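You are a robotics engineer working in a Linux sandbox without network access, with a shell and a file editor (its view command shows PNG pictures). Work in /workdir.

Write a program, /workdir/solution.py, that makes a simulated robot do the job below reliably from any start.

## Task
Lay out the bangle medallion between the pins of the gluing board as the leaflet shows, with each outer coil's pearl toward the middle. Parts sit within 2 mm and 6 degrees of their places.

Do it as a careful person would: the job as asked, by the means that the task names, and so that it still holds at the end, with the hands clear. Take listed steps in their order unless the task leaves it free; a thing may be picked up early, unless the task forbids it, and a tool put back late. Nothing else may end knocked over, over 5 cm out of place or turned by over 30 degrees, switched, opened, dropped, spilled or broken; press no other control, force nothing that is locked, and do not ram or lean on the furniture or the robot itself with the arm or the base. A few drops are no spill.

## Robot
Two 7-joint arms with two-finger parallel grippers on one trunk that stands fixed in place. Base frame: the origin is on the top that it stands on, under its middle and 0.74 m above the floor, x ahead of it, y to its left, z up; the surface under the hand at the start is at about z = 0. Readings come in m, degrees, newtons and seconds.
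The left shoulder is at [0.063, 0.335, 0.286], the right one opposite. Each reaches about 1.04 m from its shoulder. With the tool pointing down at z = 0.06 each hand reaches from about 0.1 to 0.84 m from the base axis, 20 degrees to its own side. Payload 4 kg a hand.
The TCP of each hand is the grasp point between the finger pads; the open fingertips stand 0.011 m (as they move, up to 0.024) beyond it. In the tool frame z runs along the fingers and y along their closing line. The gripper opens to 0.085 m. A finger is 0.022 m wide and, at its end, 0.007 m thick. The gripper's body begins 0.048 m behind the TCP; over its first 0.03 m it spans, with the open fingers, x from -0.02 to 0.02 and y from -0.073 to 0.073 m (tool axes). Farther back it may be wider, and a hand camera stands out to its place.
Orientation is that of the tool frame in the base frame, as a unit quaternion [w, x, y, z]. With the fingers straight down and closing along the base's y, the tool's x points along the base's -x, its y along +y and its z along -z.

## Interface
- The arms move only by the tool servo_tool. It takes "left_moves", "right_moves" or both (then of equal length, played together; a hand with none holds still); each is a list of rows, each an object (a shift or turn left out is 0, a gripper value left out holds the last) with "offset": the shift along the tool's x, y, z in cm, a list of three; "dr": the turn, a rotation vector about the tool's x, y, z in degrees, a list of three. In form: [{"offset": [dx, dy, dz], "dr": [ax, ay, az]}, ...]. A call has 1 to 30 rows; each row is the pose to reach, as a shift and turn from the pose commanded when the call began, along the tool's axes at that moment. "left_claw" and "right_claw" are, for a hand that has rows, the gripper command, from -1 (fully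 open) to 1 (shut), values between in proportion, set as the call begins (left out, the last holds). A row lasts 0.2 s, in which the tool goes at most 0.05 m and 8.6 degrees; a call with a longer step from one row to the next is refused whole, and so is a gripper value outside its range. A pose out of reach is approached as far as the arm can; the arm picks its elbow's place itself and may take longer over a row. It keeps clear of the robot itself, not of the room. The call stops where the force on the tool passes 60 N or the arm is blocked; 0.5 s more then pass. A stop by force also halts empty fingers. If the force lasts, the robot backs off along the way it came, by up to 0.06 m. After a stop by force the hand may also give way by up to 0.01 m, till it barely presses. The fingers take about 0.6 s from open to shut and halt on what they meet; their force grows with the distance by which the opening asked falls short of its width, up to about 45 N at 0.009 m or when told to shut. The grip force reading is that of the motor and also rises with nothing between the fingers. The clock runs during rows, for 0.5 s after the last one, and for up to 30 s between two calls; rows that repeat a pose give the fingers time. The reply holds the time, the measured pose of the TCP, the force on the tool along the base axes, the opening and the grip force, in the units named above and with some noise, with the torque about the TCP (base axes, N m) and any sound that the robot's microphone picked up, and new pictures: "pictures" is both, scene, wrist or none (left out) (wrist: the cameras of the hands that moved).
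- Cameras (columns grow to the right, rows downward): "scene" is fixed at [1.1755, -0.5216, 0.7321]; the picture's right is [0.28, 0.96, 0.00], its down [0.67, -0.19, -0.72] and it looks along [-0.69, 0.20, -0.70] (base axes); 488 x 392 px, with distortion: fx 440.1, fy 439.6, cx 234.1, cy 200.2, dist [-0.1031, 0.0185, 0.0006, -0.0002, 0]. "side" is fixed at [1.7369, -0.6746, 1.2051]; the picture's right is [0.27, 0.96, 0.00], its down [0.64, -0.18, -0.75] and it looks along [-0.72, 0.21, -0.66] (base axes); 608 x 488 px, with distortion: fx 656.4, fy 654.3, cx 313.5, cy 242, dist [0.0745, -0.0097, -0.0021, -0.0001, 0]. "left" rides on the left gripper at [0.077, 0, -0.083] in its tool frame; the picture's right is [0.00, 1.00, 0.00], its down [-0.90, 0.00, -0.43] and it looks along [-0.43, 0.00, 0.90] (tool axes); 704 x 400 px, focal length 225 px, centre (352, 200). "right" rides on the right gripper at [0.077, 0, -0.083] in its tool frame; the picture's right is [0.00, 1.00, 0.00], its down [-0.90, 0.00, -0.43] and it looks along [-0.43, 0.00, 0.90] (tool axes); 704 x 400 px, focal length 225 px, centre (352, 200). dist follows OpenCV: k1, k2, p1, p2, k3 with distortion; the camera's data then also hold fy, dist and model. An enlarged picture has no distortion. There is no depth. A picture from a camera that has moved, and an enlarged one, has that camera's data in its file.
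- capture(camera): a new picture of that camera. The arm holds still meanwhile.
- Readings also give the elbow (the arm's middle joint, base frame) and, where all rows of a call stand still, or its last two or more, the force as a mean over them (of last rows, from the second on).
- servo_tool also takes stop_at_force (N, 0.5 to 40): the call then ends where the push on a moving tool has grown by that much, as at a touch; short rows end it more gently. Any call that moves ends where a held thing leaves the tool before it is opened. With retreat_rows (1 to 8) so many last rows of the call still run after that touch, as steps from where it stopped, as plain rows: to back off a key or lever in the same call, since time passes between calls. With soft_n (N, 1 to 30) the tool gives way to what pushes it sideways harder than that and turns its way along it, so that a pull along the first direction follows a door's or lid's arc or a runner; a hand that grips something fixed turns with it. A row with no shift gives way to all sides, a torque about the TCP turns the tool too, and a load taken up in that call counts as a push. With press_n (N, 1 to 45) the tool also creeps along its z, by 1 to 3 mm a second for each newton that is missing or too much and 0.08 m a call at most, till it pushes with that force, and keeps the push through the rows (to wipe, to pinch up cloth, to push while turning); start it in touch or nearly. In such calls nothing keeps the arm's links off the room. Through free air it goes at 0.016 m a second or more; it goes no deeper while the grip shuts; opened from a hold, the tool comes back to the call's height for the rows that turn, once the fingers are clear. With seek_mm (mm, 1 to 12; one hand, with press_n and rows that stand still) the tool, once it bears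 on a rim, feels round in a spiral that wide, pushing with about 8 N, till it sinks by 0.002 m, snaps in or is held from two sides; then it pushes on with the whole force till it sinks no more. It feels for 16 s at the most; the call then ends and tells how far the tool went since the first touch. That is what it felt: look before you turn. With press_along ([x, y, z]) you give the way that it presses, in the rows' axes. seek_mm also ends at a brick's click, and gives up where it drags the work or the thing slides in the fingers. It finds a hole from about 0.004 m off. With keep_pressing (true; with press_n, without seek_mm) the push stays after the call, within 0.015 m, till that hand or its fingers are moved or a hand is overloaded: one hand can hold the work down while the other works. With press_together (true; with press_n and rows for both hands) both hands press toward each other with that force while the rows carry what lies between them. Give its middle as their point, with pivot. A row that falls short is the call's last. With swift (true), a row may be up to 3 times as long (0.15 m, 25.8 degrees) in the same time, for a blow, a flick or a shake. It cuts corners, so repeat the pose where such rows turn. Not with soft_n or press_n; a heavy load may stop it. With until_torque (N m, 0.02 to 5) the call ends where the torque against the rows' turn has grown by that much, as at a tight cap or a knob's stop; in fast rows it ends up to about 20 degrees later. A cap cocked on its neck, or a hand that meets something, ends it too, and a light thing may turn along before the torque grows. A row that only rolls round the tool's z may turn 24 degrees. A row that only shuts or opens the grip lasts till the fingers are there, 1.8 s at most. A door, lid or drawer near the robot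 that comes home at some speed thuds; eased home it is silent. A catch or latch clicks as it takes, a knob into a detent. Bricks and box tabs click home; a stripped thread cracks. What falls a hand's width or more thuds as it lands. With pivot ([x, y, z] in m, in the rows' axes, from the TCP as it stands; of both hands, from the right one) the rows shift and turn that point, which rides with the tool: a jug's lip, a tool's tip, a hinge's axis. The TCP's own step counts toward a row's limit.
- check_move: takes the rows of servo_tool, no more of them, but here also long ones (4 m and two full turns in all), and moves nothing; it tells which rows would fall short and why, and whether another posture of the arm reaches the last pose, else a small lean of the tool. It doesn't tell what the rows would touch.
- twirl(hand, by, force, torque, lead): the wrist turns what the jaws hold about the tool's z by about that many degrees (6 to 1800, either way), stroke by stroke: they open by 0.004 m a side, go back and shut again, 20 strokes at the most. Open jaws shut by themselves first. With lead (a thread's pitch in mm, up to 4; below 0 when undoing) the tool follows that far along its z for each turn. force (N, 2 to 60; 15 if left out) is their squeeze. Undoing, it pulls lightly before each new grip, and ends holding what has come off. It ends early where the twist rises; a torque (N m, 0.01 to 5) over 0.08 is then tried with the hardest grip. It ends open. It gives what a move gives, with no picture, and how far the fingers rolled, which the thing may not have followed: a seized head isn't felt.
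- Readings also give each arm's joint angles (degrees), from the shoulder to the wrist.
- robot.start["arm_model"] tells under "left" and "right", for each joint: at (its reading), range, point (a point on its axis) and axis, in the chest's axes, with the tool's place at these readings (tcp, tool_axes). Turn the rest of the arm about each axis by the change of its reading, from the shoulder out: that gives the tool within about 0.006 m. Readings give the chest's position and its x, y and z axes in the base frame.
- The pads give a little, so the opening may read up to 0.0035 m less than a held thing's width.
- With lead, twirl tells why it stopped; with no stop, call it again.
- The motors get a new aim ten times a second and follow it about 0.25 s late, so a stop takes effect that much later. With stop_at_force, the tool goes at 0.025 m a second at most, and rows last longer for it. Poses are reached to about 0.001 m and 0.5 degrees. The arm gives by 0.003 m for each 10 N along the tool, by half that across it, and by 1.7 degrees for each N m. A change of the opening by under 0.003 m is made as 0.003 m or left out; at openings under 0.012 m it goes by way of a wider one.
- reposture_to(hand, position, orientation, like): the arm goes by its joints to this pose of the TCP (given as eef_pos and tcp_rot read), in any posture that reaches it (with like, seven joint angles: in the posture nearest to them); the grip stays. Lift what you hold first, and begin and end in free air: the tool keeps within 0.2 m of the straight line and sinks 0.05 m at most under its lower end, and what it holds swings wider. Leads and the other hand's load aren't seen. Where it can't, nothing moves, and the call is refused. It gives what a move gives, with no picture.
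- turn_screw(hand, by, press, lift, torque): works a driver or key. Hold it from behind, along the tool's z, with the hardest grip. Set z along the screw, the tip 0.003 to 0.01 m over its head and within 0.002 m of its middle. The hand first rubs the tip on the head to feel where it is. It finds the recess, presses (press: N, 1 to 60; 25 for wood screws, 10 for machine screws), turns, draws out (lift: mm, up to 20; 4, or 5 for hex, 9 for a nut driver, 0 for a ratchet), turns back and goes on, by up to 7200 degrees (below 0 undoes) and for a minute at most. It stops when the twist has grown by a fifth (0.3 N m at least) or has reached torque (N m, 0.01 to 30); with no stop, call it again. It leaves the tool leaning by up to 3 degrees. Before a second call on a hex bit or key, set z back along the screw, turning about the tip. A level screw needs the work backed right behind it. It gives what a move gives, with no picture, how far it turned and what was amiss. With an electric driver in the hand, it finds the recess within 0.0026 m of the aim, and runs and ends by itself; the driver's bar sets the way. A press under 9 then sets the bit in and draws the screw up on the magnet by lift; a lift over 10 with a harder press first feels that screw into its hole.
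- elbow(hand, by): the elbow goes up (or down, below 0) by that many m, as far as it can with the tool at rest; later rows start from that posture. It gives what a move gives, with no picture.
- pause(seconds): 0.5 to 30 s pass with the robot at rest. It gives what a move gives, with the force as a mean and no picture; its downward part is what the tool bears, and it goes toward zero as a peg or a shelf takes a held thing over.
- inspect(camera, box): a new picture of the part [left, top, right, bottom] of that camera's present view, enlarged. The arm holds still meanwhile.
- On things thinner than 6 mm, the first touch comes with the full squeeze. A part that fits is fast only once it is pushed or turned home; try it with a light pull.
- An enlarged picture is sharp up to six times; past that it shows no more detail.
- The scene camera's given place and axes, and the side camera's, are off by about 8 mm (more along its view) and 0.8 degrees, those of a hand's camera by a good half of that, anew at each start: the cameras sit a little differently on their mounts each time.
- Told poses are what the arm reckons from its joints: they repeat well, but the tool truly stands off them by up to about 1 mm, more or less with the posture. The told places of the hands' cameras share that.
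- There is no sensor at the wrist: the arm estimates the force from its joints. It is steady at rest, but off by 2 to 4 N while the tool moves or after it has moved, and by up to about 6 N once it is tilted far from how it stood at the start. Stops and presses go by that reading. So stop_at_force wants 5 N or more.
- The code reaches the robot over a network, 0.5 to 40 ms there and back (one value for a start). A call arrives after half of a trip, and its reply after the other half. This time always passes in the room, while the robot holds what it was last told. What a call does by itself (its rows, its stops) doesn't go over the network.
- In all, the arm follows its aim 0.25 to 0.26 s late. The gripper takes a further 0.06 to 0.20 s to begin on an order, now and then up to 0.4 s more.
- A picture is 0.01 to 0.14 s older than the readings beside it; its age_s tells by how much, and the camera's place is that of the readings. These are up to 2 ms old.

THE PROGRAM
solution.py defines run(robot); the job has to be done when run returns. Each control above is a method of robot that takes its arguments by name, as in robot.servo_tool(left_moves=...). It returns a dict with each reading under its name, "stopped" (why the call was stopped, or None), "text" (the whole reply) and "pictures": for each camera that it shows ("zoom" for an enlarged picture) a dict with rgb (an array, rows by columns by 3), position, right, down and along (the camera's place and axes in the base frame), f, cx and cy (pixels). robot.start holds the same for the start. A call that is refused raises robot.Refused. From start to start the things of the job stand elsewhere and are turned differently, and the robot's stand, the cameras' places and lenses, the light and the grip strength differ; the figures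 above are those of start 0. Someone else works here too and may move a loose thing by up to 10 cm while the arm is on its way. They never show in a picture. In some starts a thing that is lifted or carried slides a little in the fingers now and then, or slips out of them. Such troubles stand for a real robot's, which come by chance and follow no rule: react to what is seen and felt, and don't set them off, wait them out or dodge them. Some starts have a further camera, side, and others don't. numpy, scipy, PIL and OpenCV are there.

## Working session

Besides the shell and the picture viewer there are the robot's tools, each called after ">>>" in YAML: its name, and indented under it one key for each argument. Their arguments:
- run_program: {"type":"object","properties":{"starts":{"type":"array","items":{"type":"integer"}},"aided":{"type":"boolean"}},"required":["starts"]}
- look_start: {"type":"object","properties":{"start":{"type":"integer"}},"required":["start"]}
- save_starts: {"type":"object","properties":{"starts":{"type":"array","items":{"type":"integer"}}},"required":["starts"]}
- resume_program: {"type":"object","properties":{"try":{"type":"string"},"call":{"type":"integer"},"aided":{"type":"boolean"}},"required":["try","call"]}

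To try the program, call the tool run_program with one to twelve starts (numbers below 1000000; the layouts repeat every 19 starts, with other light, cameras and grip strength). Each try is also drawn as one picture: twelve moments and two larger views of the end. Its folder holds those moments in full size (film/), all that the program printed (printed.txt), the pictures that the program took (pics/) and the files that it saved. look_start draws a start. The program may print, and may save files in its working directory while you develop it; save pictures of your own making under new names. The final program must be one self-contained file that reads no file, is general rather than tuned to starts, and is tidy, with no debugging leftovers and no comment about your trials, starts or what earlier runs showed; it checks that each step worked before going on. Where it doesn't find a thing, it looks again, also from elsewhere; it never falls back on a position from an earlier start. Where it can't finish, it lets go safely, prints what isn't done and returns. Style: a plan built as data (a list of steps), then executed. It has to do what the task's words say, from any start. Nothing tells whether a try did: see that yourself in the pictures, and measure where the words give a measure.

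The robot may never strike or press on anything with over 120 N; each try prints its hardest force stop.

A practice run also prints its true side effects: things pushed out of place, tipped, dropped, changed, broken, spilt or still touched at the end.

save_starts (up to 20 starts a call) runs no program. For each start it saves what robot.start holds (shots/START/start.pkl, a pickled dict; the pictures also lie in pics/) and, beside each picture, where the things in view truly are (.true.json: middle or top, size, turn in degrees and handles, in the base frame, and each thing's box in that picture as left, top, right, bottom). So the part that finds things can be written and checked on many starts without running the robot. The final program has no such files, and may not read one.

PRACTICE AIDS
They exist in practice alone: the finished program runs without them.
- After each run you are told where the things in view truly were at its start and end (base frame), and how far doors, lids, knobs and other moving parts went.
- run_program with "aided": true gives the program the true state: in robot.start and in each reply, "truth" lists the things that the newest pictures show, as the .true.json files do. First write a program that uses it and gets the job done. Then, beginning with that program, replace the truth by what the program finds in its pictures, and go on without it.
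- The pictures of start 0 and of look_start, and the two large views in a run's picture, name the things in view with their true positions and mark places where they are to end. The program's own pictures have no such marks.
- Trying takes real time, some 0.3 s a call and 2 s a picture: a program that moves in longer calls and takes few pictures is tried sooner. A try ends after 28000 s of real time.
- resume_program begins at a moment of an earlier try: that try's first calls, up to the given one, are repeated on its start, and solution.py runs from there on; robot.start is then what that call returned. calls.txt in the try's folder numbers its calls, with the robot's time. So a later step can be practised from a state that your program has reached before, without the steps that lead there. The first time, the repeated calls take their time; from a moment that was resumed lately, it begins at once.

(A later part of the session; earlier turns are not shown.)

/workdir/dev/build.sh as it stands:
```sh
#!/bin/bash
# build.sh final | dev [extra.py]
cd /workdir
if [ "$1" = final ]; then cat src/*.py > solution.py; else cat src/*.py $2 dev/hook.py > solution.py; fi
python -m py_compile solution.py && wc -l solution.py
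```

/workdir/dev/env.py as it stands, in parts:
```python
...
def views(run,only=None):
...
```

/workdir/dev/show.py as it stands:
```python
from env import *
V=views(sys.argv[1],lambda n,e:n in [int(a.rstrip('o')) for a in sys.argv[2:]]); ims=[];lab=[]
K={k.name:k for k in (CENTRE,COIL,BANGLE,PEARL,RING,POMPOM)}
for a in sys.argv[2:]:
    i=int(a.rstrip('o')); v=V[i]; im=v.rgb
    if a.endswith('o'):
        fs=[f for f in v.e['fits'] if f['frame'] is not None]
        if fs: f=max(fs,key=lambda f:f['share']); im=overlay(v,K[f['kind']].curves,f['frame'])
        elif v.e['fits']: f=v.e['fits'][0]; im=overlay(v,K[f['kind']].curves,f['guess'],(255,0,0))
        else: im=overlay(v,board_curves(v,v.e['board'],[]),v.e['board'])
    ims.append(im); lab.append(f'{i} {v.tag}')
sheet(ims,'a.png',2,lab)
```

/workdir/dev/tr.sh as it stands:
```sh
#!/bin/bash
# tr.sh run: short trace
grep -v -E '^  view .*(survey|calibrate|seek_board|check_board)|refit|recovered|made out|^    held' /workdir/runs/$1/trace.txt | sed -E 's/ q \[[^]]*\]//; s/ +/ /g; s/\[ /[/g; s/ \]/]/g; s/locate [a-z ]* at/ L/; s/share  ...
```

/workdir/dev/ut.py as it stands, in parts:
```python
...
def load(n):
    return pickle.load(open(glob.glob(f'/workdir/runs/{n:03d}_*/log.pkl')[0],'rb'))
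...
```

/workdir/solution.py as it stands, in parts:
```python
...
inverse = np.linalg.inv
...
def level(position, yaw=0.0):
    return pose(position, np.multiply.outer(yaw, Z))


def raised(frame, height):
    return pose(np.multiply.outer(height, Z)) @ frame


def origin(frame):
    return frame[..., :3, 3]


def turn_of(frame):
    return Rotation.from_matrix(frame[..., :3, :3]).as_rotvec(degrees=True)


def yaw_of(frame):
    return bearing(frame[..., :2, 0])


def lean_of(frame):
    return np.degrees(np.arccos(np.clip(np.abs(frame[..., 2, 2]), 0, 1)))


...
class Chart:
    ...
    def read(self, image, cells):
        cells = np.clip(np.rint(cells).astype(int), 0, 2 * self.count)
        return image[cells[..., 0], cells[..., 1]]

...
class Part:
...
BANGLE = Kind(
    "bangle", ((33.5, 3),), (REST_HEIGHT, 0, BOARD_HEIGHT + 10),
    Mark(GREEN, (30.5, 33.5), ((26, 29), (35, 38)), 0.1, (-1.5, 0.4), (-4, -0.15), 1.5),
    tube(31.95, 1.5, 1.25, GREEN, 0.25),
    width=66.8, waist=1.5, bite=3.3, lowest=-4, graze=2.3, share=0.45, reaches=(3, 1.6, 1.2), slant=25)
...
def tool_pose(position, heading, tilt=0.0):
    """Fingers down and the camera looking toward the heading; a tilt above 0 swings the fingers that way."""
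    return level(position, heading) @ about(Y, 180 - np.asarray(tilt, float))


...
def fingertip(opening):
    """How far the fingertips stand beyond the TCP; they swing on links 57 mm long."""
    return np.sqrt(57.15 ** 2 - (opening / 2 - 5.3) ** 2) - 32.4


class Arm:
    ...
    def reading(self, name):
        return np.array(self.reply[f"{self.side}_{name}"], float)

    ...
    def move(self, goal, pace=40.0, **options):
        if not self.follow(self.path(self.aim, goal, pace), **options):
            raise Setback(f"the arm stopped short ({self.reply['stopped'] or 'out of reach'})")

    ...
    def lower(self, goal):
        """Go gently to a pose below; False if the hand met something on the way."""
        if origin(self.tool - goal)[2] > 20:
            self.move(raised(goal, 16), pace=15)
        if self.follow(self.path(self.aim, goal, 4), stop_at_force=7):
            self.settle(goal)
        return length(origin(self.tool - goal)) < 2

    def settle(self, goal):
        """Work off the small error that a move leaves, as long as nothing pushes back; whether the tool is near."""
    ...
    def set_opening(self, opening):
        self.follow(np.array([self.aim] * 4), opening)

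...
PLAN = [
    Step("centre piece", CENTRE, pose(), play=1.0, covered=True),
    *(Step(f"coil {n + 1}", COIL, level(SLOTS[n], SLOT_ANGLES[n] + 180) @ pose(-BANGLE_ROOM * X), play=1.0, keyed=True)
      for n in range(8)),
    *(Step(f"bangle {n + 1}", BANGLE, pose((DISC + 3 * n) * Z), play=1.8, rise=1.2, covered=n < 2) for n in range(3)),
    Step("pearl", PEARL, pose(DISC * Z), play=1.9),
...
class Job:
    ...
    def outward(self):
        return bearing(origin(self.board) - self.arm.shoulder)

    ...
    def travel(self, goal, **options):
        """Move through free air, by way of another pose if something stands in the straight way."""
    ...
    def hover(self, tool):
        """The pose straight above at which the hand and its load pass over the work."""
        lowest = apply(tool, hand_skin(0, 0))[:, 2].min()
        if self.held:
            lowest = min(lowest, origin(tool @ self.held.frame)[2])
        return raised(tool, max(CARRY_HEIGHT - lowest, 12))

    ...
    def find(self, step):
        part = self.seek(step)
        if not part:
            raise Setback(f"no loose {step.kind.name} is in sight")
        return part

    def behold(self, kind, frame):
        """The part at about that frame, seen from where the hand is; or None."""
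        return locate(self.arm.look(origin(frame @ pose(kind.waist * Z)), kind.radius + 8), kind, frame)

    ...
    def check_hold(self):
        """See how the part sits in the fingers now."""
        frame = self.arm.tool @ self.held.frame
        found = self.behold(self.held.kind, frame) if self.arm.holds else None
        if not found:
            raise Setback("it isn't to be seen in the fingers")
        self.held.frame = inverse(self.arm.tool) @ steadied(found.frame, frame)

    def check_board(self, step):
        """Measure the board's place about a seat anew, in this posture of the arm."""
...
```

>>> run_program:
  starts: [0,3,9,6,17,5,20,22]
  aided: true

```text
start 0: the program ran to its end; ended at 956 s after 946 calls; force stops 0; side effects: none; picture: runs/021_start0/film.png
truly, at the start (base frame, m): pink centre piece middle [0.549, -0.249, 0.006], turned -138.0 degrees; pearl coil middle [0.688, -0.446, 0.005], turned -61.0 degrees; pearl coil middle [0.734, -0.522, 0.005], turned 164.0 degrees; pearl coil middle [0.627, -0.505, 0.005], turned -112.0 degrees; pearl coil middle [0.675, -0.569, 0.005], turned -42.0 degrees; pearl coil middle [0.57, -0.546, 0.005], turned 76.0 degrees; pearl coil middle [0.6, -0.595, 0.005], turned -76.0 degrees; pearl coil middle [0.532, -0.61, 0.005], turned 139.0 degrees; pearl coil middle [0.667, -0.643, 0.005], turned 58.0 degrees; thin bangle middle [0.416, -0.162, 0.018], turned 138.0 degrees; thin bangle middle [0.35, -0.234, 0.018], turned 138.0 degrees; thin bangle middle [0.284, -0.306, 0.018], turned 138.0 degrees; loose pearl middle [0.464, -0.319, 0.017], turned 162.0 degrees; hanging ring middle [0.372, -0.367, 0.004], turned 129.0 degrees; tight pompom middle [0.156, -0.417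, 0.017], turned -93.0 degrees; medallion leaflet middle [0.32, -0.633, 0.133], turned 134.0 degrees
truly, at the end (base frame, m): pink centre piece middle [0.497, -0.452, 0.024], turned -161.0 degrees; pearl coil middle [0.546, -0.451, 0.023], turned 2.0 degrees; pearl coil middle [0.461, -0.417, 0.023], turned 134.0 degrees; pearl coil middle [0.531, -0.485, 0.023], turned -41.0 degrees; pearl coil middle [0.496, -0.402, 0.023], turned 90.0 degrees; pearl coil middle [0.462, -0.486, 0.023], turned -137.0 degrees; pearl coil middle [0.531, -0.416, 0.023], turned 44.0 degrees; pearl coil middle [0.496, -0.5, 0.023], turned -92.0 degrees; pearl coil middle [0.448, -0.451, 0.023], turned 180.0 degrees; thin bangle middle [0.497, -0.451, 0.027], turned 100.0 degrees; thin bangle middle [0.498, -0.45, 0.024], turned 100.0 degrees; thin bangle middle [0.497, -0.45, 0.021], turned 109.0 degrees; loose pearl middle [0.498, -0.452, 0.024], turned 148.0 degrees; hanging ring middle [0.435, -0.514, 0.022], turned 144.0 degrees; tight pompom middle [0.557, -0.391, 0.035], turned -44.0 degrees; gluing board middle [0.497, -0.451, 0.016], turned 135.0 degrees
coil 3: it doesn't lie on its seat yet.
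bangle 1: it doesn't lie on its seat yet.
bangle 2: it doesn't lie on its seat yet.
pompom: the arm stopped short (out of reach).
pompom: it doesn't go down between the pins.
pompom: there is no clear way.
pompom: it doesn't go down between the pins.
pompom: there is no clear way.
pompom: it doesn't go down between the pins.
pompom: there is no clear way.
pompom: it doesn't go down between the pins.
pompom: it doesn't go down between the pins.
The medallion is laid out.
real 509 s, 281 pictures

start 3: the program ran to its end; ended at 446 s after 452 calls; force stops 0; side effects: none; picture: runs/021_start3/film.png
truly, at the start (base frame, m): pink centre piece middle [0.46, -0.265, 0.006], turned 142.0 degrees; pearl coil middle [0.683, -0.399, 0.005], turned -58.0 degrees; pearl coil middle [0.717, -0.478, 0.005], turned -163.0 degrees; pearl coil middle [0.608, -0.501, 0.005], turned -153.0 degrees; pearl coil middle [0.652, -0.467, 0.005], turned -60.0 degrees; pearl coil middle [0.571, -0.574, 0.005], turned 91.0 degrees; pearl coil middle [0.683, -0.597, 0.005], turned -111.0 degrees; pearl coil middle [0.528, -0.621, 0.005], turned 153.0 degrees; pearl coil middle [0.658, -0.653, 0.005], turned 32.0 degrees; thin bangle middle [0.384, -0.176, 0.018], turned 135.0 degrees; thin bangle middle [0.315, -0.245, 0.018], turned 135.0 degrees; thin bangle middle [0.246, -0.315, 0.018], turned 135.0 degrees; loose pearl middle [0.414, -0.347, 0.017], turned 132.0 degrees; hanging ring middle [0.341, -0.418, 0.004], turned 139.0 degrees; tight pompom middle [0.581, -0.293, 0.017], turned -172.0 degrees; medallion leaflet middle [0.291, -0.598, 0.133], turned 133.0 degrees
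truly, at the end (base frame, m): pink centre piece middle [0.497, -0.45, 0.024], turned 120.0 degrees; pearl coil middle [0.546, -0.451, 0.023], turned 0.0 degrees; pearl coil middle [0.531, -0.417, 0.024], turned 46.0 degrees; pearl coil middle [0.496, -0.5, 0.023], turned -89.0 degrees; pearl coil middle [0.531, -0.486, 0.023], turned -43.0 degrees; pearl coil middle [0.462, -0.485, 0.023], turned -136.0 degrees; pearl coil middle [0.462, -0.416, 0.023], turned 137.0 degrees; pearl coil middle [0.497, -0.402, 0.024], turned 90.0 degrees; pearl coil middle [0.448, -0.45, 0.023], turned -180.0 degrees; thin bangle middle [0.497, -0.451, 0.027], turned 99.0 degrees; thin bangle middle [0.496, -0.451, 0.021], turned 98.0 degrees; thin bangle middle [0.496, -0.451, 0.024], turned 91.0 degrees; loose pearl middle [0.497, -0.45, 0.024], turned 117.0 degrees; hanging ring middle [0.434, -0.513, 0.022], turned 153.0 degrees; tight pompom middle [0.557, -0.39, 0.035], turned -180.0 degrees; gluing board middle [0.497, -0.451, 0.016], turned 135.0 degrees
The medallion is laid out.
real 278 s, 149 pictures

start 9: the program ran to its end; ended at 505 s after 528 calls; force stops 0; side effects: none; picture: runs/021_start9/film.png
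truly, at the start (base frame, m): pink centre piece middle [0.471, -0.237, 0.006], turned 37.0 degrees; pearl coil middle [0.711, -0.434, 0.005], turned -64.0 degrees; pearl coil middle [0.686, -0.504, 0.005], turned 141.0 degrees; pearl coil middle [0.619, -0.512, 0.005], turned -134.0 degrees; pearl coil middle [0.653, -0.556, 0.005], turned -34.0 degrees; pearl coil middle [0.565, -0.556, 0.005], turned 80.0 degrees; pearl coil middle [0.623, -0.604, 0.005], turned -85.0 degrees; pearl coil middle [0.488, -0.629, 0.005], turned 146.0 degrees; pearl coil middle [0.589, -0.697, 0.005], turned 4.0 degrees; thin bangle middle [0.391, -0.175, 0.018], turned 136.0 degrees; thin bangle middle [0.323, -0.246, 0.018], turned 136.0 degrees; thin bangle middle [0.255, -0.316, 0.018], turned 136.0 degrees; loose pearl middle [0.39, -0.29, 0.017], turned 123.0 degrees; hanging ring middle [0.179, -0.383, 0.004], turned -114.0 degrees; tight pompom middle [0.364, -0.393, 0.017], turned 126.0 degrees; medallion leaflet middle [0.278, -0.674, 0.133], turned 128.0 degrees
truly, at the end (base frame, m): pink centre piece middle [0.496, -0.451, 0.024], turned 8.0 degrees; pearl coil middle [0.531, -0.416, 0.023], turned 44.0 degrees; pearl coil middle [0.545, -0.451, 0.023], turned 2.0 degrees; pearl coil middle [0.497, -0.499, 0.023], turned -88.0 degrees; pearl coil middle [0.531, -0.485, 0.023], turned -41.0 degrees; pearl coil middle [0.461, -0.485, 0.023], turned -137.0 degrees; pearl coil middle [0.462, -0.416, 0.023], turned 135.0 degrees; pearl coil middle [0.497, -0.402, 0.023], turned 89.0 degrees; pearl coil middle [0.447, -0.451, 0.023], turned -179.0 degrees; thin bangle middle [0.496, -0.451, 0.027], turned 106.0 degrees; thin bangle middle [0.495, -0.451, 0.021], turned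 99.0 degrees; thin bangle middle [0.495, -0.451, 0.024], turned 121.0 degrees; loose pearl middle [0.496, -0.45, 0.024], turned 102.0 degrees; hanging ring middle [0.433, -0.513, 0.022], turned -107.0 degrees; tight pompom middle [0.557, -0.39, 0.035], turned 135.0 degrees; gluing board middle [0.496, -0.451, 0.016], turned 135.0 degrees
bangle 2: it doesn't lie on its seat yet.
bangle 2: it doesn't lie on its seat yet.
The medallion is laid out.
real 326 s, 161 pictures

start 6: the program ran to its end; ended at 430 s after 442 calls; force stops 0; side effects: none; picture: runs/021_start6/film.png
truly, at the start (base frame, m): pink centre piece middle [0.438, -0.384, 0.006], turned 126.0 degrees; pearl coil middle [0.708, -0.509, 0.005], turned -61.0 degrees; pearl coil middle [0.798, -0.505, 0.005], turned -178.0 degrees; pearl coil middle [0.661, -0.56, 0.005], turned -130.0 degrees; pearl coil middle [0.723, -0.575, 0.005], turned -53.0 degrees; pearl coil middle [0.607, -0.605, 0.005], turned 103.0 degrees; pearl coil middle [0.652, -0.654, 0.005], turned -117.0 degrees; pearl coil middle [0.449, -0.65, 0.005], turned 157.0 degrees; pearl coil middle [0.668, -0.713, 0.005], turned 32.0 degrees; thin bangle middle [0.404, -0.232, 0.018], turned 141.0 degrees; thin bangle middle [0.342, -0.308, 0.018], turned 141.0 degrees; thin bangle middle [0.28, -0.384, 0.018], turned 141.0 degrees; hanging ring middle [0.309, -0.479, 0.004], turned -16.0 degrees; tight pompom middle [0.518, -0.689, 0.017], turned 109.0 degrees; medallion leaflet middle [0.248, -0.657, 0.133], turned 139.0 degrees; gluing board middle [0.532, -0.486, 0.016], turned 135.0 degrees
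truly, at the end (base frame, m): pink centre piece middle [0.532, -0.486, 0.024], turned 119.0 degrees; pearl coil middle [0.581, -0.487, 0.023], turned 3.0 degrees; pearl coil middle [0.497, -0.451, 0.023], turned 136.0 degrees; pearl coil middle [0.566, -0.521, 0.023], turned -46.0 degrees; pearl coil middle [0.566, -0.451, 0.023], turned 44.0 degrees; pearl coil middle [0.532, -0.535, 0.023], turned -91.0 degrees; pearl coil middle [0.532, -0.437, 0.023], turned 90.0 degrees; pearl coil middle [0.498, -0.521, 0.023], turned -135.0 degrees; pearl coil middle [0.483, -0.486, 0.023], turned 180.0 degrees; thin bangle middle [0.532, -0.487, 0.027], turned 103.0 degrees; thin bangle middle [0.532, -0.486, 0.021], turned 110.0 degrees; thin bangle middle [0.532, -0.486, 0.024], turned 134.0 degrees; loose pearl middle [0.532, -0.485, 0.024], turned 99.0 degrees; hanging ring middle [0.47, -0.548, 0.022], turned -16.0 degrees; tight pompom middle [0.592, -0.426, 0.035], turned 139.0 degrees; gluing board middle [0.532, -0.486, 0.016], turned 135.0 degrees
coil 4: it doesn't lie on its seat yet.
The medallion is laid out.
real 275 s, 151 pictures

start 17: the program ran to its end; ended at 533 s after 535 calls; force stops 0; side effects: none; picture: runs/021_start17/film.png
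truly, at the start (base frame, m): pink centre piece middle [0.574, -0.249, 0.006], turned -141.0 degrees; pearl coil middle [0.695, -0.411, 0.005], turned -20.0 degrees; pearl coil middle [0.749, -0.526, 0.005], turned 146.0 degrees; pearl coil middle [0.621, -0.532, 0.005], turned -139.0 degrees; pearl coil middle [0.687, -0.514, 0.005], turned -20.0 degrees; pearl coil middle [0.561, -0.56, 0.005], turned 70.0 degrees; pearl coil middle [0.506, -0.665, 0.005], turned -100.0 degrees; pearl coil middle [0.525, -0.597, 0.005], turned 147.0 degrees; pearl coil middle [0.648, -0.58, 0.005], turned 46.0 degrees; thin bangle middle [0.417, -0.195, 0.018], turned 134.0 degrees; thin bangle middle [0.346, -0.262, 0.018], turned 134.0 degrees; thin bangle middle [0.275, -0.33, 0.018], turned 134.0 degrees; loose pearl middle [0.445, -0.253, 0.017], turned 44.0 degrees; hanging ring middle [0.332, -0.167, 0.004], turned -58.0 degrees; tight pompom middle [0.313, -0.426, 0.017], turned 123.0 degrees; gluing board middle [0.497, -0.451, 0.016], turned 135.0 degrees
truly, at the end (base frame, m): pink centre piece middle [0.496, -0.45, 0.024], turned -163.0 degrees; pearl coil middle [0.546, -0.451, 0.023], turned 1.0 degrees; pearl coil middle [0.447, -0.451, 0.023], turned -180.0 degrees; pearl coil middle [0.531, -0.485, 0.023], turned -43.0 degrees; pearl coil middle [0.531, -0.416, 0.023], turned 44.0 degrees; pearl coil middle [0.461, -0.486, 0.023], turned -136.0 degrees; pearl coil middle [0.462, -0.417, 0.024], turned 133.0 degrees; pearl coil middle [0.496, -0.5, 0.023], turned -91.0 degrees; pearl coil middle [0.496, -0.403, 0.024], turned 90.0 degrees; thin bangle middle [0.496, -0.451, 0.027], turned 96.0 degrees; thin bangle middle [0.496, -0.451, 0.021], turned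 104.0 degrees; thin bangle middle [0.497, -0.451, 0.024], turned 100.0 degrees; loose pearl middle [0.497, -0.452, 0.024], turned 14.0 degrees; hanging ring middle [0.433, -0.514, 0.022], turned -119.0 degrees; tight pompom middle [0.557, -0.39, 0.035], turned 139.0 degrees; gluing board middle [0.496, -0.451, 0.016], turned 135.0 degrees
coil 5: it doesn't lie on its seat yet.
coil 7: the fingers closed on nothing.
bangle 2: it doesn't lie on its seat yet.
The medallion is laid out.
real 334 s, 172 pictures

start 5: the program ran to its end; ended at 454 s after 465 calls; force stops 0; side effects: none; picture: runs/021_start5/film.png
truly, at the start (base frame, m): pink centre piece middle [0.302, 0.409, 0.006], turned -66.0 degrees; pearl coil middle [0.508, 0.624, 0.005], turned 48.0 degrees; pearl coil middle [0.589, 0.661, 0.005], turned -70.0 degrees; pearl coil middle [0.536, 0.574, 0.005], turned -34.0 degrees; pearl coil middle [0.621, 0.613, 0.005], turned 44.0 degrees; pearl coil middle [0.605, 0.52, 0.005], turned 162.0 degrees; pearl coil middle [0.744, 0.447, 0.005], turned -34.0 degrees; pearl coil middle [0.663, 0.323, 0.005], turned -156.0 degrees; pearl coil middle [0.709, 0.505, 0.005], turned 130.0 degrees; thin bangle middle [0.287, 0.283, 0.018], turned -132.0 degrees; thin bangle middle [0.359, 0.217, 0.018], turned -132.0 degrees; thin bangle middle [0.431, 0.151, 0.018], turned -132.0 degrees; loose pearl middle [0.432, 0.317, 0.017], turned -129.0 degrees; hanging ring middle [0.439, 0.595, 0.004], turned -53.0 degrees; tight pompom middle [0.537, 0.211, 0.017], turned -80.0 degrees; bangle rest middle [0.359, 0.217, 0.008], turned -132.0 degrees
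truly, at the end (base frame, m): pink centre piece middle [0.521, 0.425, 0.024], turned -73.0 degrees; pearl coil middle [0.521, 0.475, 0.023], turned 90.0 degrees; pearl coil middle [0.522, 0.377, 0.023], turned -90.0 degrees; pearl coil middle [0.556, 0.461, 0.023], turned 46.0 degrees; pearl coil middle [0.487, 0.46, 0.023], turned 135.0 degrees; pearl coil middle [0.571, 0.426, 0.023], turned 1.0 degrees; pearl coil middle [0.487, 0.391, 0.023], turned -136.0 degrees; pearl coil middle [0.557, 0.391, 0.023], turned -47.0 degrees; pearl coil middle [0.473, 0.426, 0.023], turned 179.0 degrees; thin bangle middle [0.522, 0.426, 0.024], turned -118.0 degrees; thin bangle middle [0.522, 0.426, 0.021], turned -102.0 degrees; thin bangle middle [0.522, 0.426, 0.027], turned -95.0 degrees; loose pearl middle [0.522, 0.426, 0.024], turned -114.0 degrees; hanging ring middle [0.584, 0.363, 0.022], turned -83.0 degrees; tight pompom middle [0.461, 0.485, 0.035], turned -50.0 degrees; gluing board middle [0.522, 0.426, 0.016], turned -135.0 degrees
bangle 1: it doesn't lie on its seat yet.
The medallion is laid out.
real 298 s, 156 pictures

start 20: the program ran to its end; ended at 453 s after 461 calls; force stops 0; side effects: none; picture: runs/021_start20/film.png
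truly, at the start (base frame, m): pink centre piece middle [0.471, -0.198, 0.006], turned -44.0 degrees; pearl coil middle [0.626, -0.338, 0.005], turned -53.0 degrees; pearl coil middle [0.658, -0.469, 0.005], turned 154.0 degrees; pearl coil middle [0.626, -0.521, 0.005], turned -130.0 degrees; pearl coil middle [0.735, -0.457, 0.005], turned -51.0 degrees; pearl coil middle [0.564, -0.565, 0.005], turned 78.0 degrees; pearl coil middle [0.624, -0.606, 0.005], turned -108.0 degrees; pearl coil middle [0.518, -0.627, 0.005], turned 147.0 degrees; pearl coil middle [0.682, -0.566, 0.005], turned 64.0 degrees; thin bangle middle [0.347, -0.234, 0.018], turned 138.0 degrees; thin bangle middle [0.281, -0.306, 0.018], turned 138.0 degrees; thin bangle middle [0.215, -0.379, 0.018], turned 138.0 degrees; hanging ring middle [0.387, -0.317, 0.004], turned 105.0 degrees; tight pompom middle [0.304, -0.405, 0.017], turned -93.0 degrees; gluing board middle [0.497, -0.451, 0.016], turned 135.0 degrees; pearl stand middle [0.468, -0.291, 0.007], turned 144.0 degrees
truly, at the end (base frame, m): pink centre piece middle [0.497, -0.451, 0.024], turned -74.0 degrees; pearl coil middle [0.531, -0.417, 0.023], turned 44.0 degrees; pearl coil middle [0.545, -0.452, 0.023], turned 2.0 degrees; pearl coil middle [0.531, -0.486, 0.023], turned -44.0 degrees; pearl coil middle [0.448, -0.451, 0.023], turned -180.0 degrees; pearl coil middle [0.461, -0.485, 0.023], turned -136.0 degrees; pearl coil middle [0.497, -0.402, 0.023], turned 90.0 degrees; pearl coil middle [0.496, -0.5, 0.023], turned -91.0 degrees; pearl coil middle [0.462, -0.415, 0.023], turned 133.0 degrees; thin bangle middle [0.498, -0.452, 0.024], turned 99.0 degrees; thin bangle middle [0.497, -0.452, 0.021], turned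 107.0 degrees; thin bangle middle [0.496, -0.451, 0.027], turned 138.0 degrees; loose pearl middle [0.496, -0.451, 0.024], turned 122.0 degrees; hanging ring middle [0.434, -0.514, 0.022], turned 45.0 degrees; tight pompom middle [0.559, -0.39, 0.035], turned -61.0 degrees; gluing board middle [0.497, -0.451, 0.016], turned 135.0 degrees
bangle 2: it doesn't lie on its seat yet.
The medallion is laid out.
real 282 s, 153 pictures

start 22: the program ran to its end; ended at 475 s after 508 calls; force stops 0; side effects: none; picture: runs/021_start22/film.png
truly, at the start (base frame, m): pink centre piece middle [0.46, -0.265, 0.006], turned 142.0 degrees; pearl coil middle [0.683, -0.399, 0.005], turned -58.0 degrees; pearl coil middle [0.717, -0.478, 0.005], turned -163.0 degrees; pearl coil middle [0.608, -0.501, 0.005], turned -153.0 degrees; pearl coil middle [0.652, -0.467, 0.005], turned -60.0 degrees; pearl coil middle [0.571, -0.574, 0.005], turned 91.0 degrees; pearl coil middle [0.683, -0.597, 0.005], turned -111.0 degrees; pearl coil middle [0.528, -0.621, 0.005], turned 153.0 degrees; pearl coil middle [0.658, -0.653, 0.005], turned 32.0 degrees; thin bangle middle [0.384, -0.176, 0.018], turned 135.0 degrees; thin bangle middle [0.315, -0.245, 0.018], turned 135.0 degrees; thin bangle middle [0.246, -0.315, 0.018], turned 135.0 degrees; loose pearl middle [0.414, -0.347, 0.017], turned 132.0 degrees; hanging ring middle [0.341, -0.418, 0.004], turned 139.0 degrees; tight pompom middle [0.581, -0.293, 0.017], turned -172.0 degrees; medallion leaflet middle [0.291, -0.598, 0.133], turned 133.0 degrees
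truly, at the end (base frame, m): pink centre piece middle [0.494, -0.454, 0.024], turned 120.0 degrees; pearl coil middle [0.544, -0.454, 0.023], turned 3.0 degrees; pearl coil middle [0.531, -0.418, 0.023], turned 44.0 degrees; pearl coil middle [0.494, -0.502, 0.023], turned -88.0 degrees; pearl coil middle [0.53, -0.488, 0.023], turned -44.0 degrees; pearl coil middle [0.46, -0.488, 0.023], turned -136.0 degrees; pearl coil middle [0.46, -0.418, 0.023], turned 137.0 degrees; pearl coil middle [0.496, -0.404, 0.023], turned 89.0 degrees; pearl coil middle [0.446, -0.453, 0.023], turned 180.0 degrees; thin bangle middle [0.497, -0.452, 0.029], turned 95.0 degrees; thin bangle middle [0.494, -0.453, 0.021], turned 99.0 degrees; thin bangle middle [0.494, -0.454, 0.024], turned 95.0 degrees; loose pearl middle [0.495, -0.453, 0.024], turned 117.0 degrees; hanging ring middle [0.433, -0.517, 0.022], turned 131.0 degrees; tight pompom middle [0.555, -0.393, 0.035], turned 173.0 degrees; gluing board middle [0.495, -0.453, 0.016], turned 135.0 degrees
bangle 1: it doesn't lie on its seat yet.
bangle 3: it doesn't lie on its seat yet.
bangle 3: it doesn't lie on its seat yet.
bangle 3: it doesn't lie on its seat yet.
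The medallion is laid out.
real 308 s, 169 pictures
```

```bash
cd /workdir; W=160 dev/tr.sh 021_start22 | awk '/^== bangle/{p=1} /^== (pearl|review|coil|hang|pomp)/{p=0} p' | grep -v -E '^ view .*(pick|hold)|grip |picked' | sed -E 's/ yaw [-0-9.]+//; s/ op .*//' | head -70
```

```text
== bangle 1
 view 80 down c263 t267 p[314.7 -253.9 82.5] h-80 tw262 lean0 F [-1 0.1 0.7]
  L [315.3 -245 15.1] lean 0.0 moved [0.7 1 -0.9] -0.0 0.98/177 T d[0.3 -0] z-1
  L [315.4 -245.2 15.4] lean 0.0 moved [0.1 -0.2 0.3] 0.0 0.98/176 T d[0.4 -0.2] z-1
 lower True err [-0.1 0.3 -0.2] F [0.8 0.8 0.7]
 board [497.17 -450.77 17.84] -135.00 0.70/149
  L [496.2 -451.1 58.1] lean 0.2 moved [-0 0.5 0.5] 0.0 0.84/151 T d[0.2 -0.1] z0 tilt 1
 lower True err [0.1 -0 0.3] F [0.3 0.1 0.9]
  L [497.2 -451 34.9] lean 0.1 moved [-0.1 -0.2 0.3] 0.0 0.91/164 T d[1.2 -0] z1 tilt 1
 board [497.35 -450.95 17.98] -134.99 0.77/163
 view 86 attempt c282 t285 p[497.2 -451.3 73] h-147 tw228 lean0 F [-0.1 -0.4 -1]
  L [498.8 -453 25] lean 9.7 moved [1.4 -2.1 5.8] -0.0 0.99/178 T d[0.8 -0] z8 tilt 10
 seated bangle 1 False [0.5 2.5 5.8] lean 9.7 
 view 87 down c284 t286 p[490.5 -453.8 85] h-150 tw226 lean0 F [0.1 -0.3 0.1]
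  L [498.6 -453 24.7] lean 9.3 moved [1.4 -2.3 5.7] -0.0 0.99/179 T d[0.6 -0] z8 tilt 10
 board [497.17 -451.1 17.86] -135.05 0.83/170
 seated bangle 1 False [0.4 2.4 5.7] lean 9.3 
 board [497.51 -450.92 17.68] -135.02 0.69/183
 lower True err [0.2 -0.1 0.4] F [-0.3 0.4 0.5]
 board [497.2 -451.33 17.53] -135.04 0.71/174
 view 91 attempt c295 t296 p[496.1 -448.6 72.7] h131 tw145 lean0 F [-0.6 -0.1 -0.1]
  L [496.3 -450.4 19.1] lean 0.0 moved [-0.9 0.9 0.4] -0.0 0.80/144 T d[0.3 -0.4] z0
 seated bangle 1 True [0 -1.3 0.4] lean 0.0 
== bangle 2
 view 92 down c297 t298 p[213.9 -316.2 113.6] h-180 tw176 lean20 F [-1.1 -1.1 0.1]
  L [246.4 -315.5 15] lean 0.0 moved [0.6 0.5 -1] 0.0 0.96/173 T d[0.4 -0.5] z-1
  L [246.2 -315.1 15.3] lean 0.0 moved [-0.3 0.4 0.3] -0.0 0.97/175 T d[0.2 -0.1] z-1
 lower True err [0 0.1 0.1] F [-0.1 0 -0.3]
 board [497.22 -450.97 17.77] -134.94 0.70/162
  L [499 -450.9 59] lean 0.1 moved [1.1 -0 0.9] 0.0 0.84/152 T d[1 0.1] z1 tilt 1
 lower True err [0.3 0.3 -0.1] F [-1.4 0.8 1.7]
  L [497.4 -450.8 34.9] lean 0.1 moved [-0.1 -0 0.2] 0.0 0.87/157 T d[1.4 0.2] z2 tilt 1
 board [497.08 -450.98 17.89] -134.94 0.72/167
 view 98 attempt c315 t315 p[498.8 -451.8 74.8] h155 tw171 lean15 F [-1 0.1 0.4]
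  L [496.7 -450.9 22.2] lean 0.0 moved [-0.4 0.1 0.1] 0.0 0.88/158 T d[0.7 -0.9] z3
 seated bangle 2 True [0.2 -0.4 0.1] lean 0.0 
== bangle 3
 view 99 down c317 t317 p[376.1 -178.2 83.1] h-160 tw173 lean0 F [0.3 1.1 1]
  L [384.1 -175.5 15.4] lean 0.0 moved [0.8 0.6 -0.6] 0.0 0.98/176 T d[0.1 0.5] z-1
  L [384.1 -175.4 15.6] lean 0.0 moved [0 0.1 0.3] -0.0 0.92/165 T d[0.1 0.6] z-0
 lower True err [0.3 0.3 -0.6] F [0.1 -0.6 0.3]
 board [497.87 -451.24 17.72] -135.02 0.65/175
  L [498.8 -452 58.3] lean 2.1 moved [1.4 -0.9 1.8] 0.0 0.94/169 T d[0.8 0] z1 tilt 2
 lower True err [0.4 -0 -0.1] F [-0.7 -0.2 0.4]
  L [498.2 -451 36.4] lean 0.2 moved [-0.1 0.3 0.5] -0.0 0.93/167 T d[1.2 0] z0
 board [497.31 -450.87 17.51] -135.00 0.75/181
 view 105 attempt c333 t332 p[497.4 -450.8 72.9] h155 tw171 lean2 F [0.5 0.8 -0.1]
  L [499.3 -447.8 26.8] lean 5.8 moved [2 3.1 2.1] -0.0 0.89/160 T d[0.3 0.2] z4 tilt 6
 seated bangle 3 False [-3.6 -0.8 2.1] lean 5.8 
 view 106 down c335 t333 p[491.2 -448.8 91.6] h160 tw175 lean0 F [-0.8 -0.1 0.2]
  L [499.5 -447.9 26.9] lean 5.5 moved [1.7 3.3 2] -0.0 0.87/156 T d[0.5 0.1] z4 tilt 6
  L [499.6 -448 27] lean 5.7 moved [1.7 3.2 -1] -0.1 0.87/156 T d[0.6 0] z4 tilt 6
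 board [497.51 -451.05 18.01] -134.96 0.71/193
 seated bangle 3 False [-3.6 -0.8 1.7] lean 5.5 
 board [497.36 -450.97 17.76] -134.97 0.68/187
 lower True err [0.1 -0.1 0.2] F [-0.7 0.9 1.1]
 board [496.53 -452.06 17.44] -135.03 0.69/156
 view 110 attempt c349 t346 p[495.9 -452.8 71.9] h-124 tw251 lean0 F [-0.8 0.8 0.2]
  L [498.4 -450.3 27.4] lean 5.3 moved [1.9 1.8 2.8] -0.0 0.72/129 T d[0.4 0.7] z4 tilt 5
 seated bangle 3 False [-2.6 0.1 2.8] lean 5.3 
 view 111 down c351 t347 p[494.7 -453.4 93.1] h-130 tw245 lean0 F [-0.2 -0.2 0.2]
  L [498.2 -450.8 27.8] lean 7.9 moved [-1.3 -2.8 0.9] 0.0 0.80/144 T d[0.2 0.2] z5 tilt 5
  L [498.7 -450.1 27.7] lean 5.4 moved [-0.8 -2.1 -0.3] -0.1 0.86/155 T d[0.7 0.9] z5 tilt 5
 board [496.66 -451.94 17.61] -135.01 0.82/168
 seated bangle 3 False [-2.8 0.1 2.9] lean 5.4 
 board [496.69 -452.3 17.94] -134.96 0.68/187
 lower True err [-0.1 0.4 -0.6] F [-1 0.8 1.1]
 board [496.45 -452.43 17.74] -135.03 0.65/148
 view 115 attempt c362 t358 p[495.4 -454.1 72.2] h-137 tw238 lean0 F [-0.6 0.4 0.4]
  L [497.8 -451.3 26.1] lean 0.0 moved [1.4 1.2 1.1] 0.0 0.66/119 T d[0.8 -0.3] z3 tilt 5
```

```bash
cd /workdir; W=200 dev/tr.sh 021_start0 | awk '/^== pompom/{p=1} /^== (pearl|review|coil|hang)/{p=0} p' | sed -E 's/ yaw [-0-9.]+//' | head -36
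```

```text
== pompom
 view 129 down c457 t446 p[177.5 -404.2 242.7] h-150 tw214 lean20 F [0.7 1.5 0.4] op 85.0/0
  L [155.9 -417.5 0.1] lean 0.0 moved [-1.1 -1.3 0.1] -0.0 0.94/68 T d[-0.1 -0.5] z0
 grip p[161.3 -409.7 31.7] h55 tw30 lean45 op 51.0 held [-15.7 -0 29.1] cpu 0.3
 STOPPED None p[173.4 -398.4 91.2] h61 tw32 lean43 goal p[161.3 -409.7 73.1] h55 tw30 lean45 wr252 F [-0.3 1.5 0.4]
!! pick the arm stopped short (out of reach)
 view 130 down c463 t458 p[497.4 -384.1 101] h90 tw96 lean0 F [-0.2 -0.5 -0.8] op 85.0/0
 view 131 down c465 t461 p[179.6 -412.6 243.1] h-170 tw205 lean20 F [0.4 -0.5 -1.1] op 85.0/0
  L [156.2 -417.8 0.1] lean 0.0 moved [0.3 -0.3 0] -0.0 0.97/70 T d[0.2 -0.8] z0
 grip p[161.4 -411.6 30.4] h-130 tw209 lean45 op 51.0 held [15.7 0 27.1] cpu 0.3
 view 132 pick c467 t464 p[161.1 -411.8 73.3] h-130 tw209 lean45 F [0.5 1.9 0.4] op 51.1/0
  L [155.5 -418 -0.7] lean 0.0 moved [-0.7 -0.2 -0.8] -0.0 0.94/68 T d[-0.5 -1] z-1
 lower True err [-0.2 -0.1 -0.4] F [0 1.2 1.2]
 picked op 37.8/8 [16.4 -0.1 27.5]
 board [495.83 -451.43 17.2] -134.99 0.64/130
 view 134 hold c475 t475 p[563.6 -386.6 80] h-145 tw209 lean45 F [-2 3.3 0.4] op 37.8/9
  L [547.6 -400.2 49.1] lean 0.2 moved [-9.8 -9 0.2] -0.0 0.85/61 T d[-10.4 -9.2] z-1
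 STOPPED stopped in row 3 (right hand): the force on the tool changed by as much as was asked; the commanded pose now lies on the row's line, as far along as the tool got p[570.5 -375.5 53.5] h-138 tw
 lower False err [-0.1 -0.1 5] F [0.3 2.1 1.2]
 view 135 hold c482 t480 p[570.3 -375.3 61.9] h-138 tw213 lean45 F [-0.1 1.2 0] op 37.8/8
  L [555.1 -392 31.1] lean 0.0 moved [-1 -1.2 0.1] -0.0 0.85/61 T d[-9.9 -12] z-1 tilt 1
 STOPPED stopped in row 3 (right hand): the force on the tool changed by as much as was asked; the commanded pose now lies on the row's line, as far along as the tool got p[572.1 -373.6 53.4] h-138 tw
 lower False err [0.5 0.6 5] F [0.3 4.2 2.5]
 view 136 hold c488 t485 p[571.3 -374.1 61.6] h-138 tw213 lean45 F [-0.2 2.6 -0.6] op 37.8/8
  L [555.4 -391.3 31] lean 0.0 moved [-0.6 -0.5 0.2] -0.0 0.86/62 T d[-10.6 -12.3] z-0 tilt 2
 STOPPED stopped in row 3 (right hand): the force on the tool changed by as much as was asked; the commanded pose now lies on the row's line, as far along as the tool got p[572.7 -373.7 53.1] h-138 tw
 lower False err [0.5 -0 4.9] F [-1.3 1 2.1]
 view 137 hold c494 t489 p[572.4 -373.6 61.1] h-138 tw213 lean45 F [-0.5 0.8 1.8] op 37.8/8
  L [555.8 -390.5 30.7] lean 0.1 moved [-0.7 0.3 0.2] -0.0 0.86/62 T d[-11.2 -12.5] z1 tilt 2
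 STOPPED stopped in row 3 (right hand): the force on the tool changed by as much as was asked; the commanded pose now lies on the row's line, as far along as the tool got p[572.4 -374.1 53.1] h-138 tw
 lower False err [-0.5 -0.1 5.1] F [-0.4 2.7 2.3]
 view 138 hold c498 t492 p[572.1 -374.1 61.2] h-138 tw213 lean45 F [0.1 2.4 -0.1] op 37.8/8
  L [555.6 -391.3 30.6] lean 0.4 moved [-0 -0.5 -0] 0.0 0.86/62 T d[-11.4 -12.3] z1 tilt 3
 STOPPED stopped in row 3 (right hand): the force on the tool changed by as much as was asked; the commanded pose now lies on the row's line, as far along as the tool got p[572.7 -373.5 53.1] h-137 tw
 lower False err [-0.2 0 5] F [-0.3 2.4 1.8]
!! place it doesn't go down between the pins
```

```bash
cd /workdir/dev; python show.py 021_start22 106o 115o; cp a.png b.png; python show.py 021_start0 134o 136o; python -c "
import cv2,numpy as np; cv2.imwrite('a.png',np.vstack([cv2.imread('b.png'),cv2.imread('a.png')]))"; cat exp1.py | head -30; sed -n '258,264p' ../runs/021_start22/calls.txt | cut -c1-200
```

```text
def run(robot):
    views=[View(p) for p in robot.start['pictures'].values()]
    score,board=max((spot_board(v,(400,0),900,2.0) for v in views),key=lambda s:s[0])
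    side='left' if board[1,3]>0 else 'right'
    other=Arm(robot,'right' if side=='left' else 'left'); arm=Arm(robot,side)
    other.lift(330)
    out=unit((origin(other.tool)-other.shoulder)*[1,1,0])
    other.move(pose(other.shoulder*[1,1,0]+290*out+[0,0,330]-origin(other.tool))@other.tool)
    arm.lift(330)
    az=bearing(origin(board)-arm.shoulder)
    arm.move(tool_pose([*origin(board)[:2],330],az+90))
    arm.move(arm.viewpoint(origin(board),330,az+90,0,12))
    score,board=spot_board(arm.look(),origin(board),250,1.0); print(score,origin(board))
    S=[]
    for twist,tilt in ((90,0),(135,-25),(180,0),(225,20),(270,0)):
        arm.move(arm.viewpoint(origin(board),200,az+twist,tilt,10))
        v=arm.look(origin(board),85)
        f=max((fit([v],board_curves(v,board),board@pose(s),(10,8,1.5,5),(5,3,2,1.2,0.8)) for s in lattice([-7,0,7],[-7,0,7],[0])),key=lambda f:f.count)
        S.append((v.told,inverse(v.camera)@f.frame)); arm.mount,board=solve_mount(S)
        print(twist,tilt,'%.2f'%f.share,f.count,origin(arm.mount),turn_of(arm.mount),origin(board),yaw_of(board),arm.reading('joint angles').round())
    for t,c in S: e=inverse(board)@t@arm.mount@c; print('  ',origin(e),turn_of(e))
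    c=origin(board)+[0,0,-18]
    for tw in (270,90):
        for sh,tilt in ((-50,15),(50,15)):
            arm.move(arm.viewpoint(c+toward(az)*sh,400,az+tw,0,0)@pose(LENS)@about(Y,-tilt)@pose(-LENS)); arm.look()
            print(arm.reading('joint angles').round(),arm.twist_of(arm.tool))
        arm.move(arm.viewpoint(c,400,az+tw,0,0))
        for s in (-200,200): arm.look(c+toward(az)*s+toward(az+tw)*120,200)
258 263.4 s servo_tool
259 264.7 s servo_tool
260 264.8 s inspect
261 264.8 s inspect
262 266.8 s servo_tool
263 266.9 s inspect
264 269.0 s servo_tool
```

View /workdir/dev/a.png

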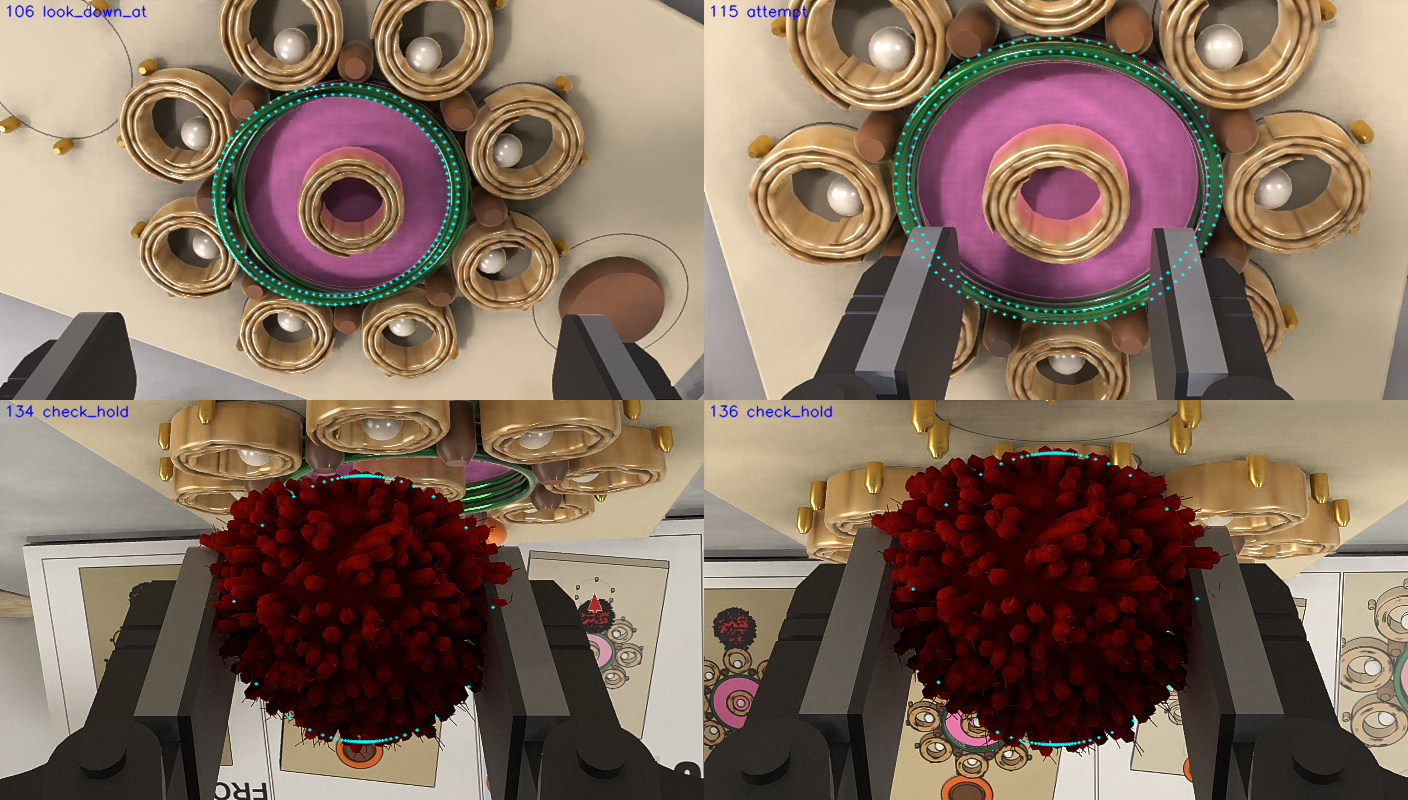

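```bash
cd /workdir/dev; cat > mkres.py <<'EOF'
# mkres.py run view_index driver.py : solution.py = src + driver (with STATE) + hook
import sys,pickle,numpy as np,subprocess
run,idx,drv=sys.argv[1],int(sys.argv[2]),sys.argv[3]
E=pickle.load(open(f'/workdir/runs/{run}/views.pkl','rb')); e=E[idx]
s=int(run.split('start')[1]); st=pickle.load(open(f'/workdir/shots/{s%19}/start.pkl','rb'))
txt='''

STATE=dict(mount=np.array(%r),cast=np.array(%r),board=np.array(%r),side=%r)
def setup(robot,done):
    robot.start.setdefault("arm_model",{STATE["side"]:{"point":[0,%r]}})
    job=Job(robot); job.arm=Arm(robot,STATE["side"]); job.arm.mount,job.arm.cast,job.board=STATE["mount"],STATE["cast"],STATE["board"]
    job.arm.home=job.arm.reply; job.laid=list(PLAN[:done]); return job
'''%(e['mount'].tolist(),e['cast'].tolist(),e['board'].tolist(),e['side'],list(st['arm_model'][e['side']]['point'][1]))
open('/tmp/extra.py','w').write(txt+open(drv).read())
subprocess.run(['/workdir/dev/build.sh','dev','/tmp/extra.py'])
EOF
cat > x1.py <<'EOF'
def run(robot):
    job=setup(robot,9); arm=job.arm; step=PLAN[9]
    job.loose=[Part(BANGLE,level(p),traced=True) for p in ([315,-245,16],[384,-176,16])]
    for n in range(2):
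        step=PLAN[9+n]
        part=job.find(step)
        h=job.outward()+180
        def tool(fr,bite): return tool_pose(origin(fr)+(1.5-bite+fingertip(42.9))*Z,h)
        job.travel(job.hover(tool(part.frame,2.5)),opening=34)
        part.frame=job.behold(BANGLE,part.frame).frame
        print('lower',arm.lower(tool(part.frame,2.5)),origin(part.frame))
        for w in (40,46,50):
            arm.set_opening(w); print(w,arm.opening,arm.reading('gripper_force'),arm.reading('wrist_force'))
        job.held=Part(BANGLE,inverse(arm.tool)@part.frame); job.loose.remove(part); print('held',origin(job.held.frame))
        arm.move(job.hover(arm.aim),pace=10); print(arm.opening,arm.reading('gripper_force'))
        job.check_hold(); print('held',origin(job.held.frame),turn_of(job.held.frame))
        seat=lambda: level(origin(job.board@step.seat),yaw_of(arm.tool@job.held.frame))@inverse(job.held.frame)
        arm.move(job.hover(seat()),pace=25); job.check_board(step); job.check_hold(); print('held',origin(job.held.frame),lean_of(arm.tool@job.held.frame))
        tip=origin(seat())[2]-fingertip(arm.opening)-origin(job.board@step.seat)[2]
        goal=raised(seat(),max(0.7-tip,0.3)); print('tip',tip)
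        arm.move(raised(goal,15),pace=10); arm.settle(raised(goal,15))
        print('lower',arm.lower(goal),origin(arm.tool-goal),arm.reading('wrist_force'))
        job.check_hold(); print('held',origin(job.held.frame),lean_of(arm.tool@job.held.frame))
        arm.set_opening(36); job.held=None; arm.move(job.hover(arm.aim),pace=8)
        job.check_board(step); f=job.behold(BANGLE,job.board@step.seat); m=inverse(job.board@step.seat)@f.frame; print('miss',origin(m),lean_of(m))
        job.laid.append(step)
EOF
python mkres.py 021_start22 79 x1.py
```

```text
1547 solution.py
```

>>> resume_program:
  try: "021_start22"
  call: 259
  aided: true

```text
start 22: the program ran to its end; ended at 279 s after 10 calls; force stops 0; side effects: none; picture: runs/022_start22/film.png
truly, at the start (base frame, m): pink centre piece middle [0.46, -0.265, 0.006], turned 142.0 degrees; pearl coil middle [0.683, -0.399, 0.005], turned -58.0 degrees; pearl coil middle [0.717, -0.478, 0.005], turned -163.0 degrees; pearl coil middle [0.608, -0.501, 0.005], turned -153.0 degrees; pearl coil middle [0.652, -0.467, 0.005], turned -60.0 degrees; pearl coil middle [0.571, -0.574, 0.005], turned 91.0 degrees; pearl coil middle [0.683, -0.597, 0.005], turned -111.0 degrees; pearl coil middle [0.528, -0.621, 0.005], turned 153.0 degrees; pearl coil middle [0.658, -0.653, 0.005], turned 32.0 degrees; thin bangle middle [0.384, -0.176, 0.018], turned 135.0 degrees; thin bangle middle [0.315, -0.245, 0.018], turned 135.0 degrees; thin bangle middle [0.246, -0.315, 0.018], turned 135.0 degrees; loose pearl middle [0.414, -0.347, 0.017], turned 132.0 degrees; hanging ring middle [0.341, -0.418, 0.004], turned 139.0 degrees; tight pompom middle [0.581, -0.293, 0.017], turned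 -172.0 degrees; medallion leaflet middle [0.291, -0.598, 0.133], turned 133.0 degrees
truly, at the end (base frame, m): pink centre piece middle [0.496, -0.451, 0.024], turned 119.0 degrees; pearl coil middle [0.545, -0.452, 0.023], turned 3.0 degrees; pearl coil middle [0.532, -0.416, 0.023], turned 44.0 degrees; pearl coil middle [0.496, -0.499, 0.023], turned -89.0 degrees; pearl coil middle [0.531, -0.485, 0.023], turned -44.0 degrees; pearl coil middle [0.462, -0.486, 0.023], turned -137.0 degrees; pearl coil middle [0.462, -0.417, 0.024], turned 137.0 degrees; pearl coil middle [0.498, -0.402, 0.023], turned 90.0 degrees; pearl coil middle [0.447, -0.451, 0.023], turned 180.0 degrees; thin bangle middle [0.384, -0.176, 0.018], turned 135.0 degrees; thin bangle middle [0.316, -0.245, 0.018], turned 136.0 degrees; thin bangle middle [0.246, -0.315, 0.018], turned 135.0 degrees; loose pearl middle [0.414, -0.347, 0.017], turned 132.0 degrees; hanging ring middle [0.341, -0.418, 0.004], turned 139.0 degrees; tight pompom middle [0.581, -0.293, 0.017], turned -172.0 degrees; bangle rest middle [0.315, -0.245, 0.008], turned 135.0 degrees
lower False [ 315.66 -245.24   15.52]
40 39.5 0.1 [ 0.1 -0.3  0.7]
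46 45.6 0.6 [-0.2  1.1  3.6]
50 49.6 0.3 [-0.2  0.6  2.3]
held [-0.91  0.21 24.68]
49.6 0.1
Traceback (most recent call last):
  File "solution.py", line 1544, in run
    try: _run(_Proxy(robot))
         ~~~~^^^^^^^^^^^^^^^
  File "solution.py", line 1438, in run
    job.check_hold(); print('held',origin(job.held.frame),turn_of(job.held.frame))
    ~~~~~~~~~~~~~~^^
  File "solution.py", line 1504, in g
    try: r=f(self,*a,**k)
           ~^^^^^^^^^^^^^
  File "solution.py", line 1213, in check_hold
    raise Setback("it isn't to be seen in the fingers")
<run_path>.Setback: it isn't to be seen in the fingers

real 5 s, 2 pictures
```

```bash
cd /workdir/dev; sed -i 's/h=job.outward()+180/h=135/' x1.py; python mkres.py 021_start22 79 x1.py
```

```text
1547 solution.py
```

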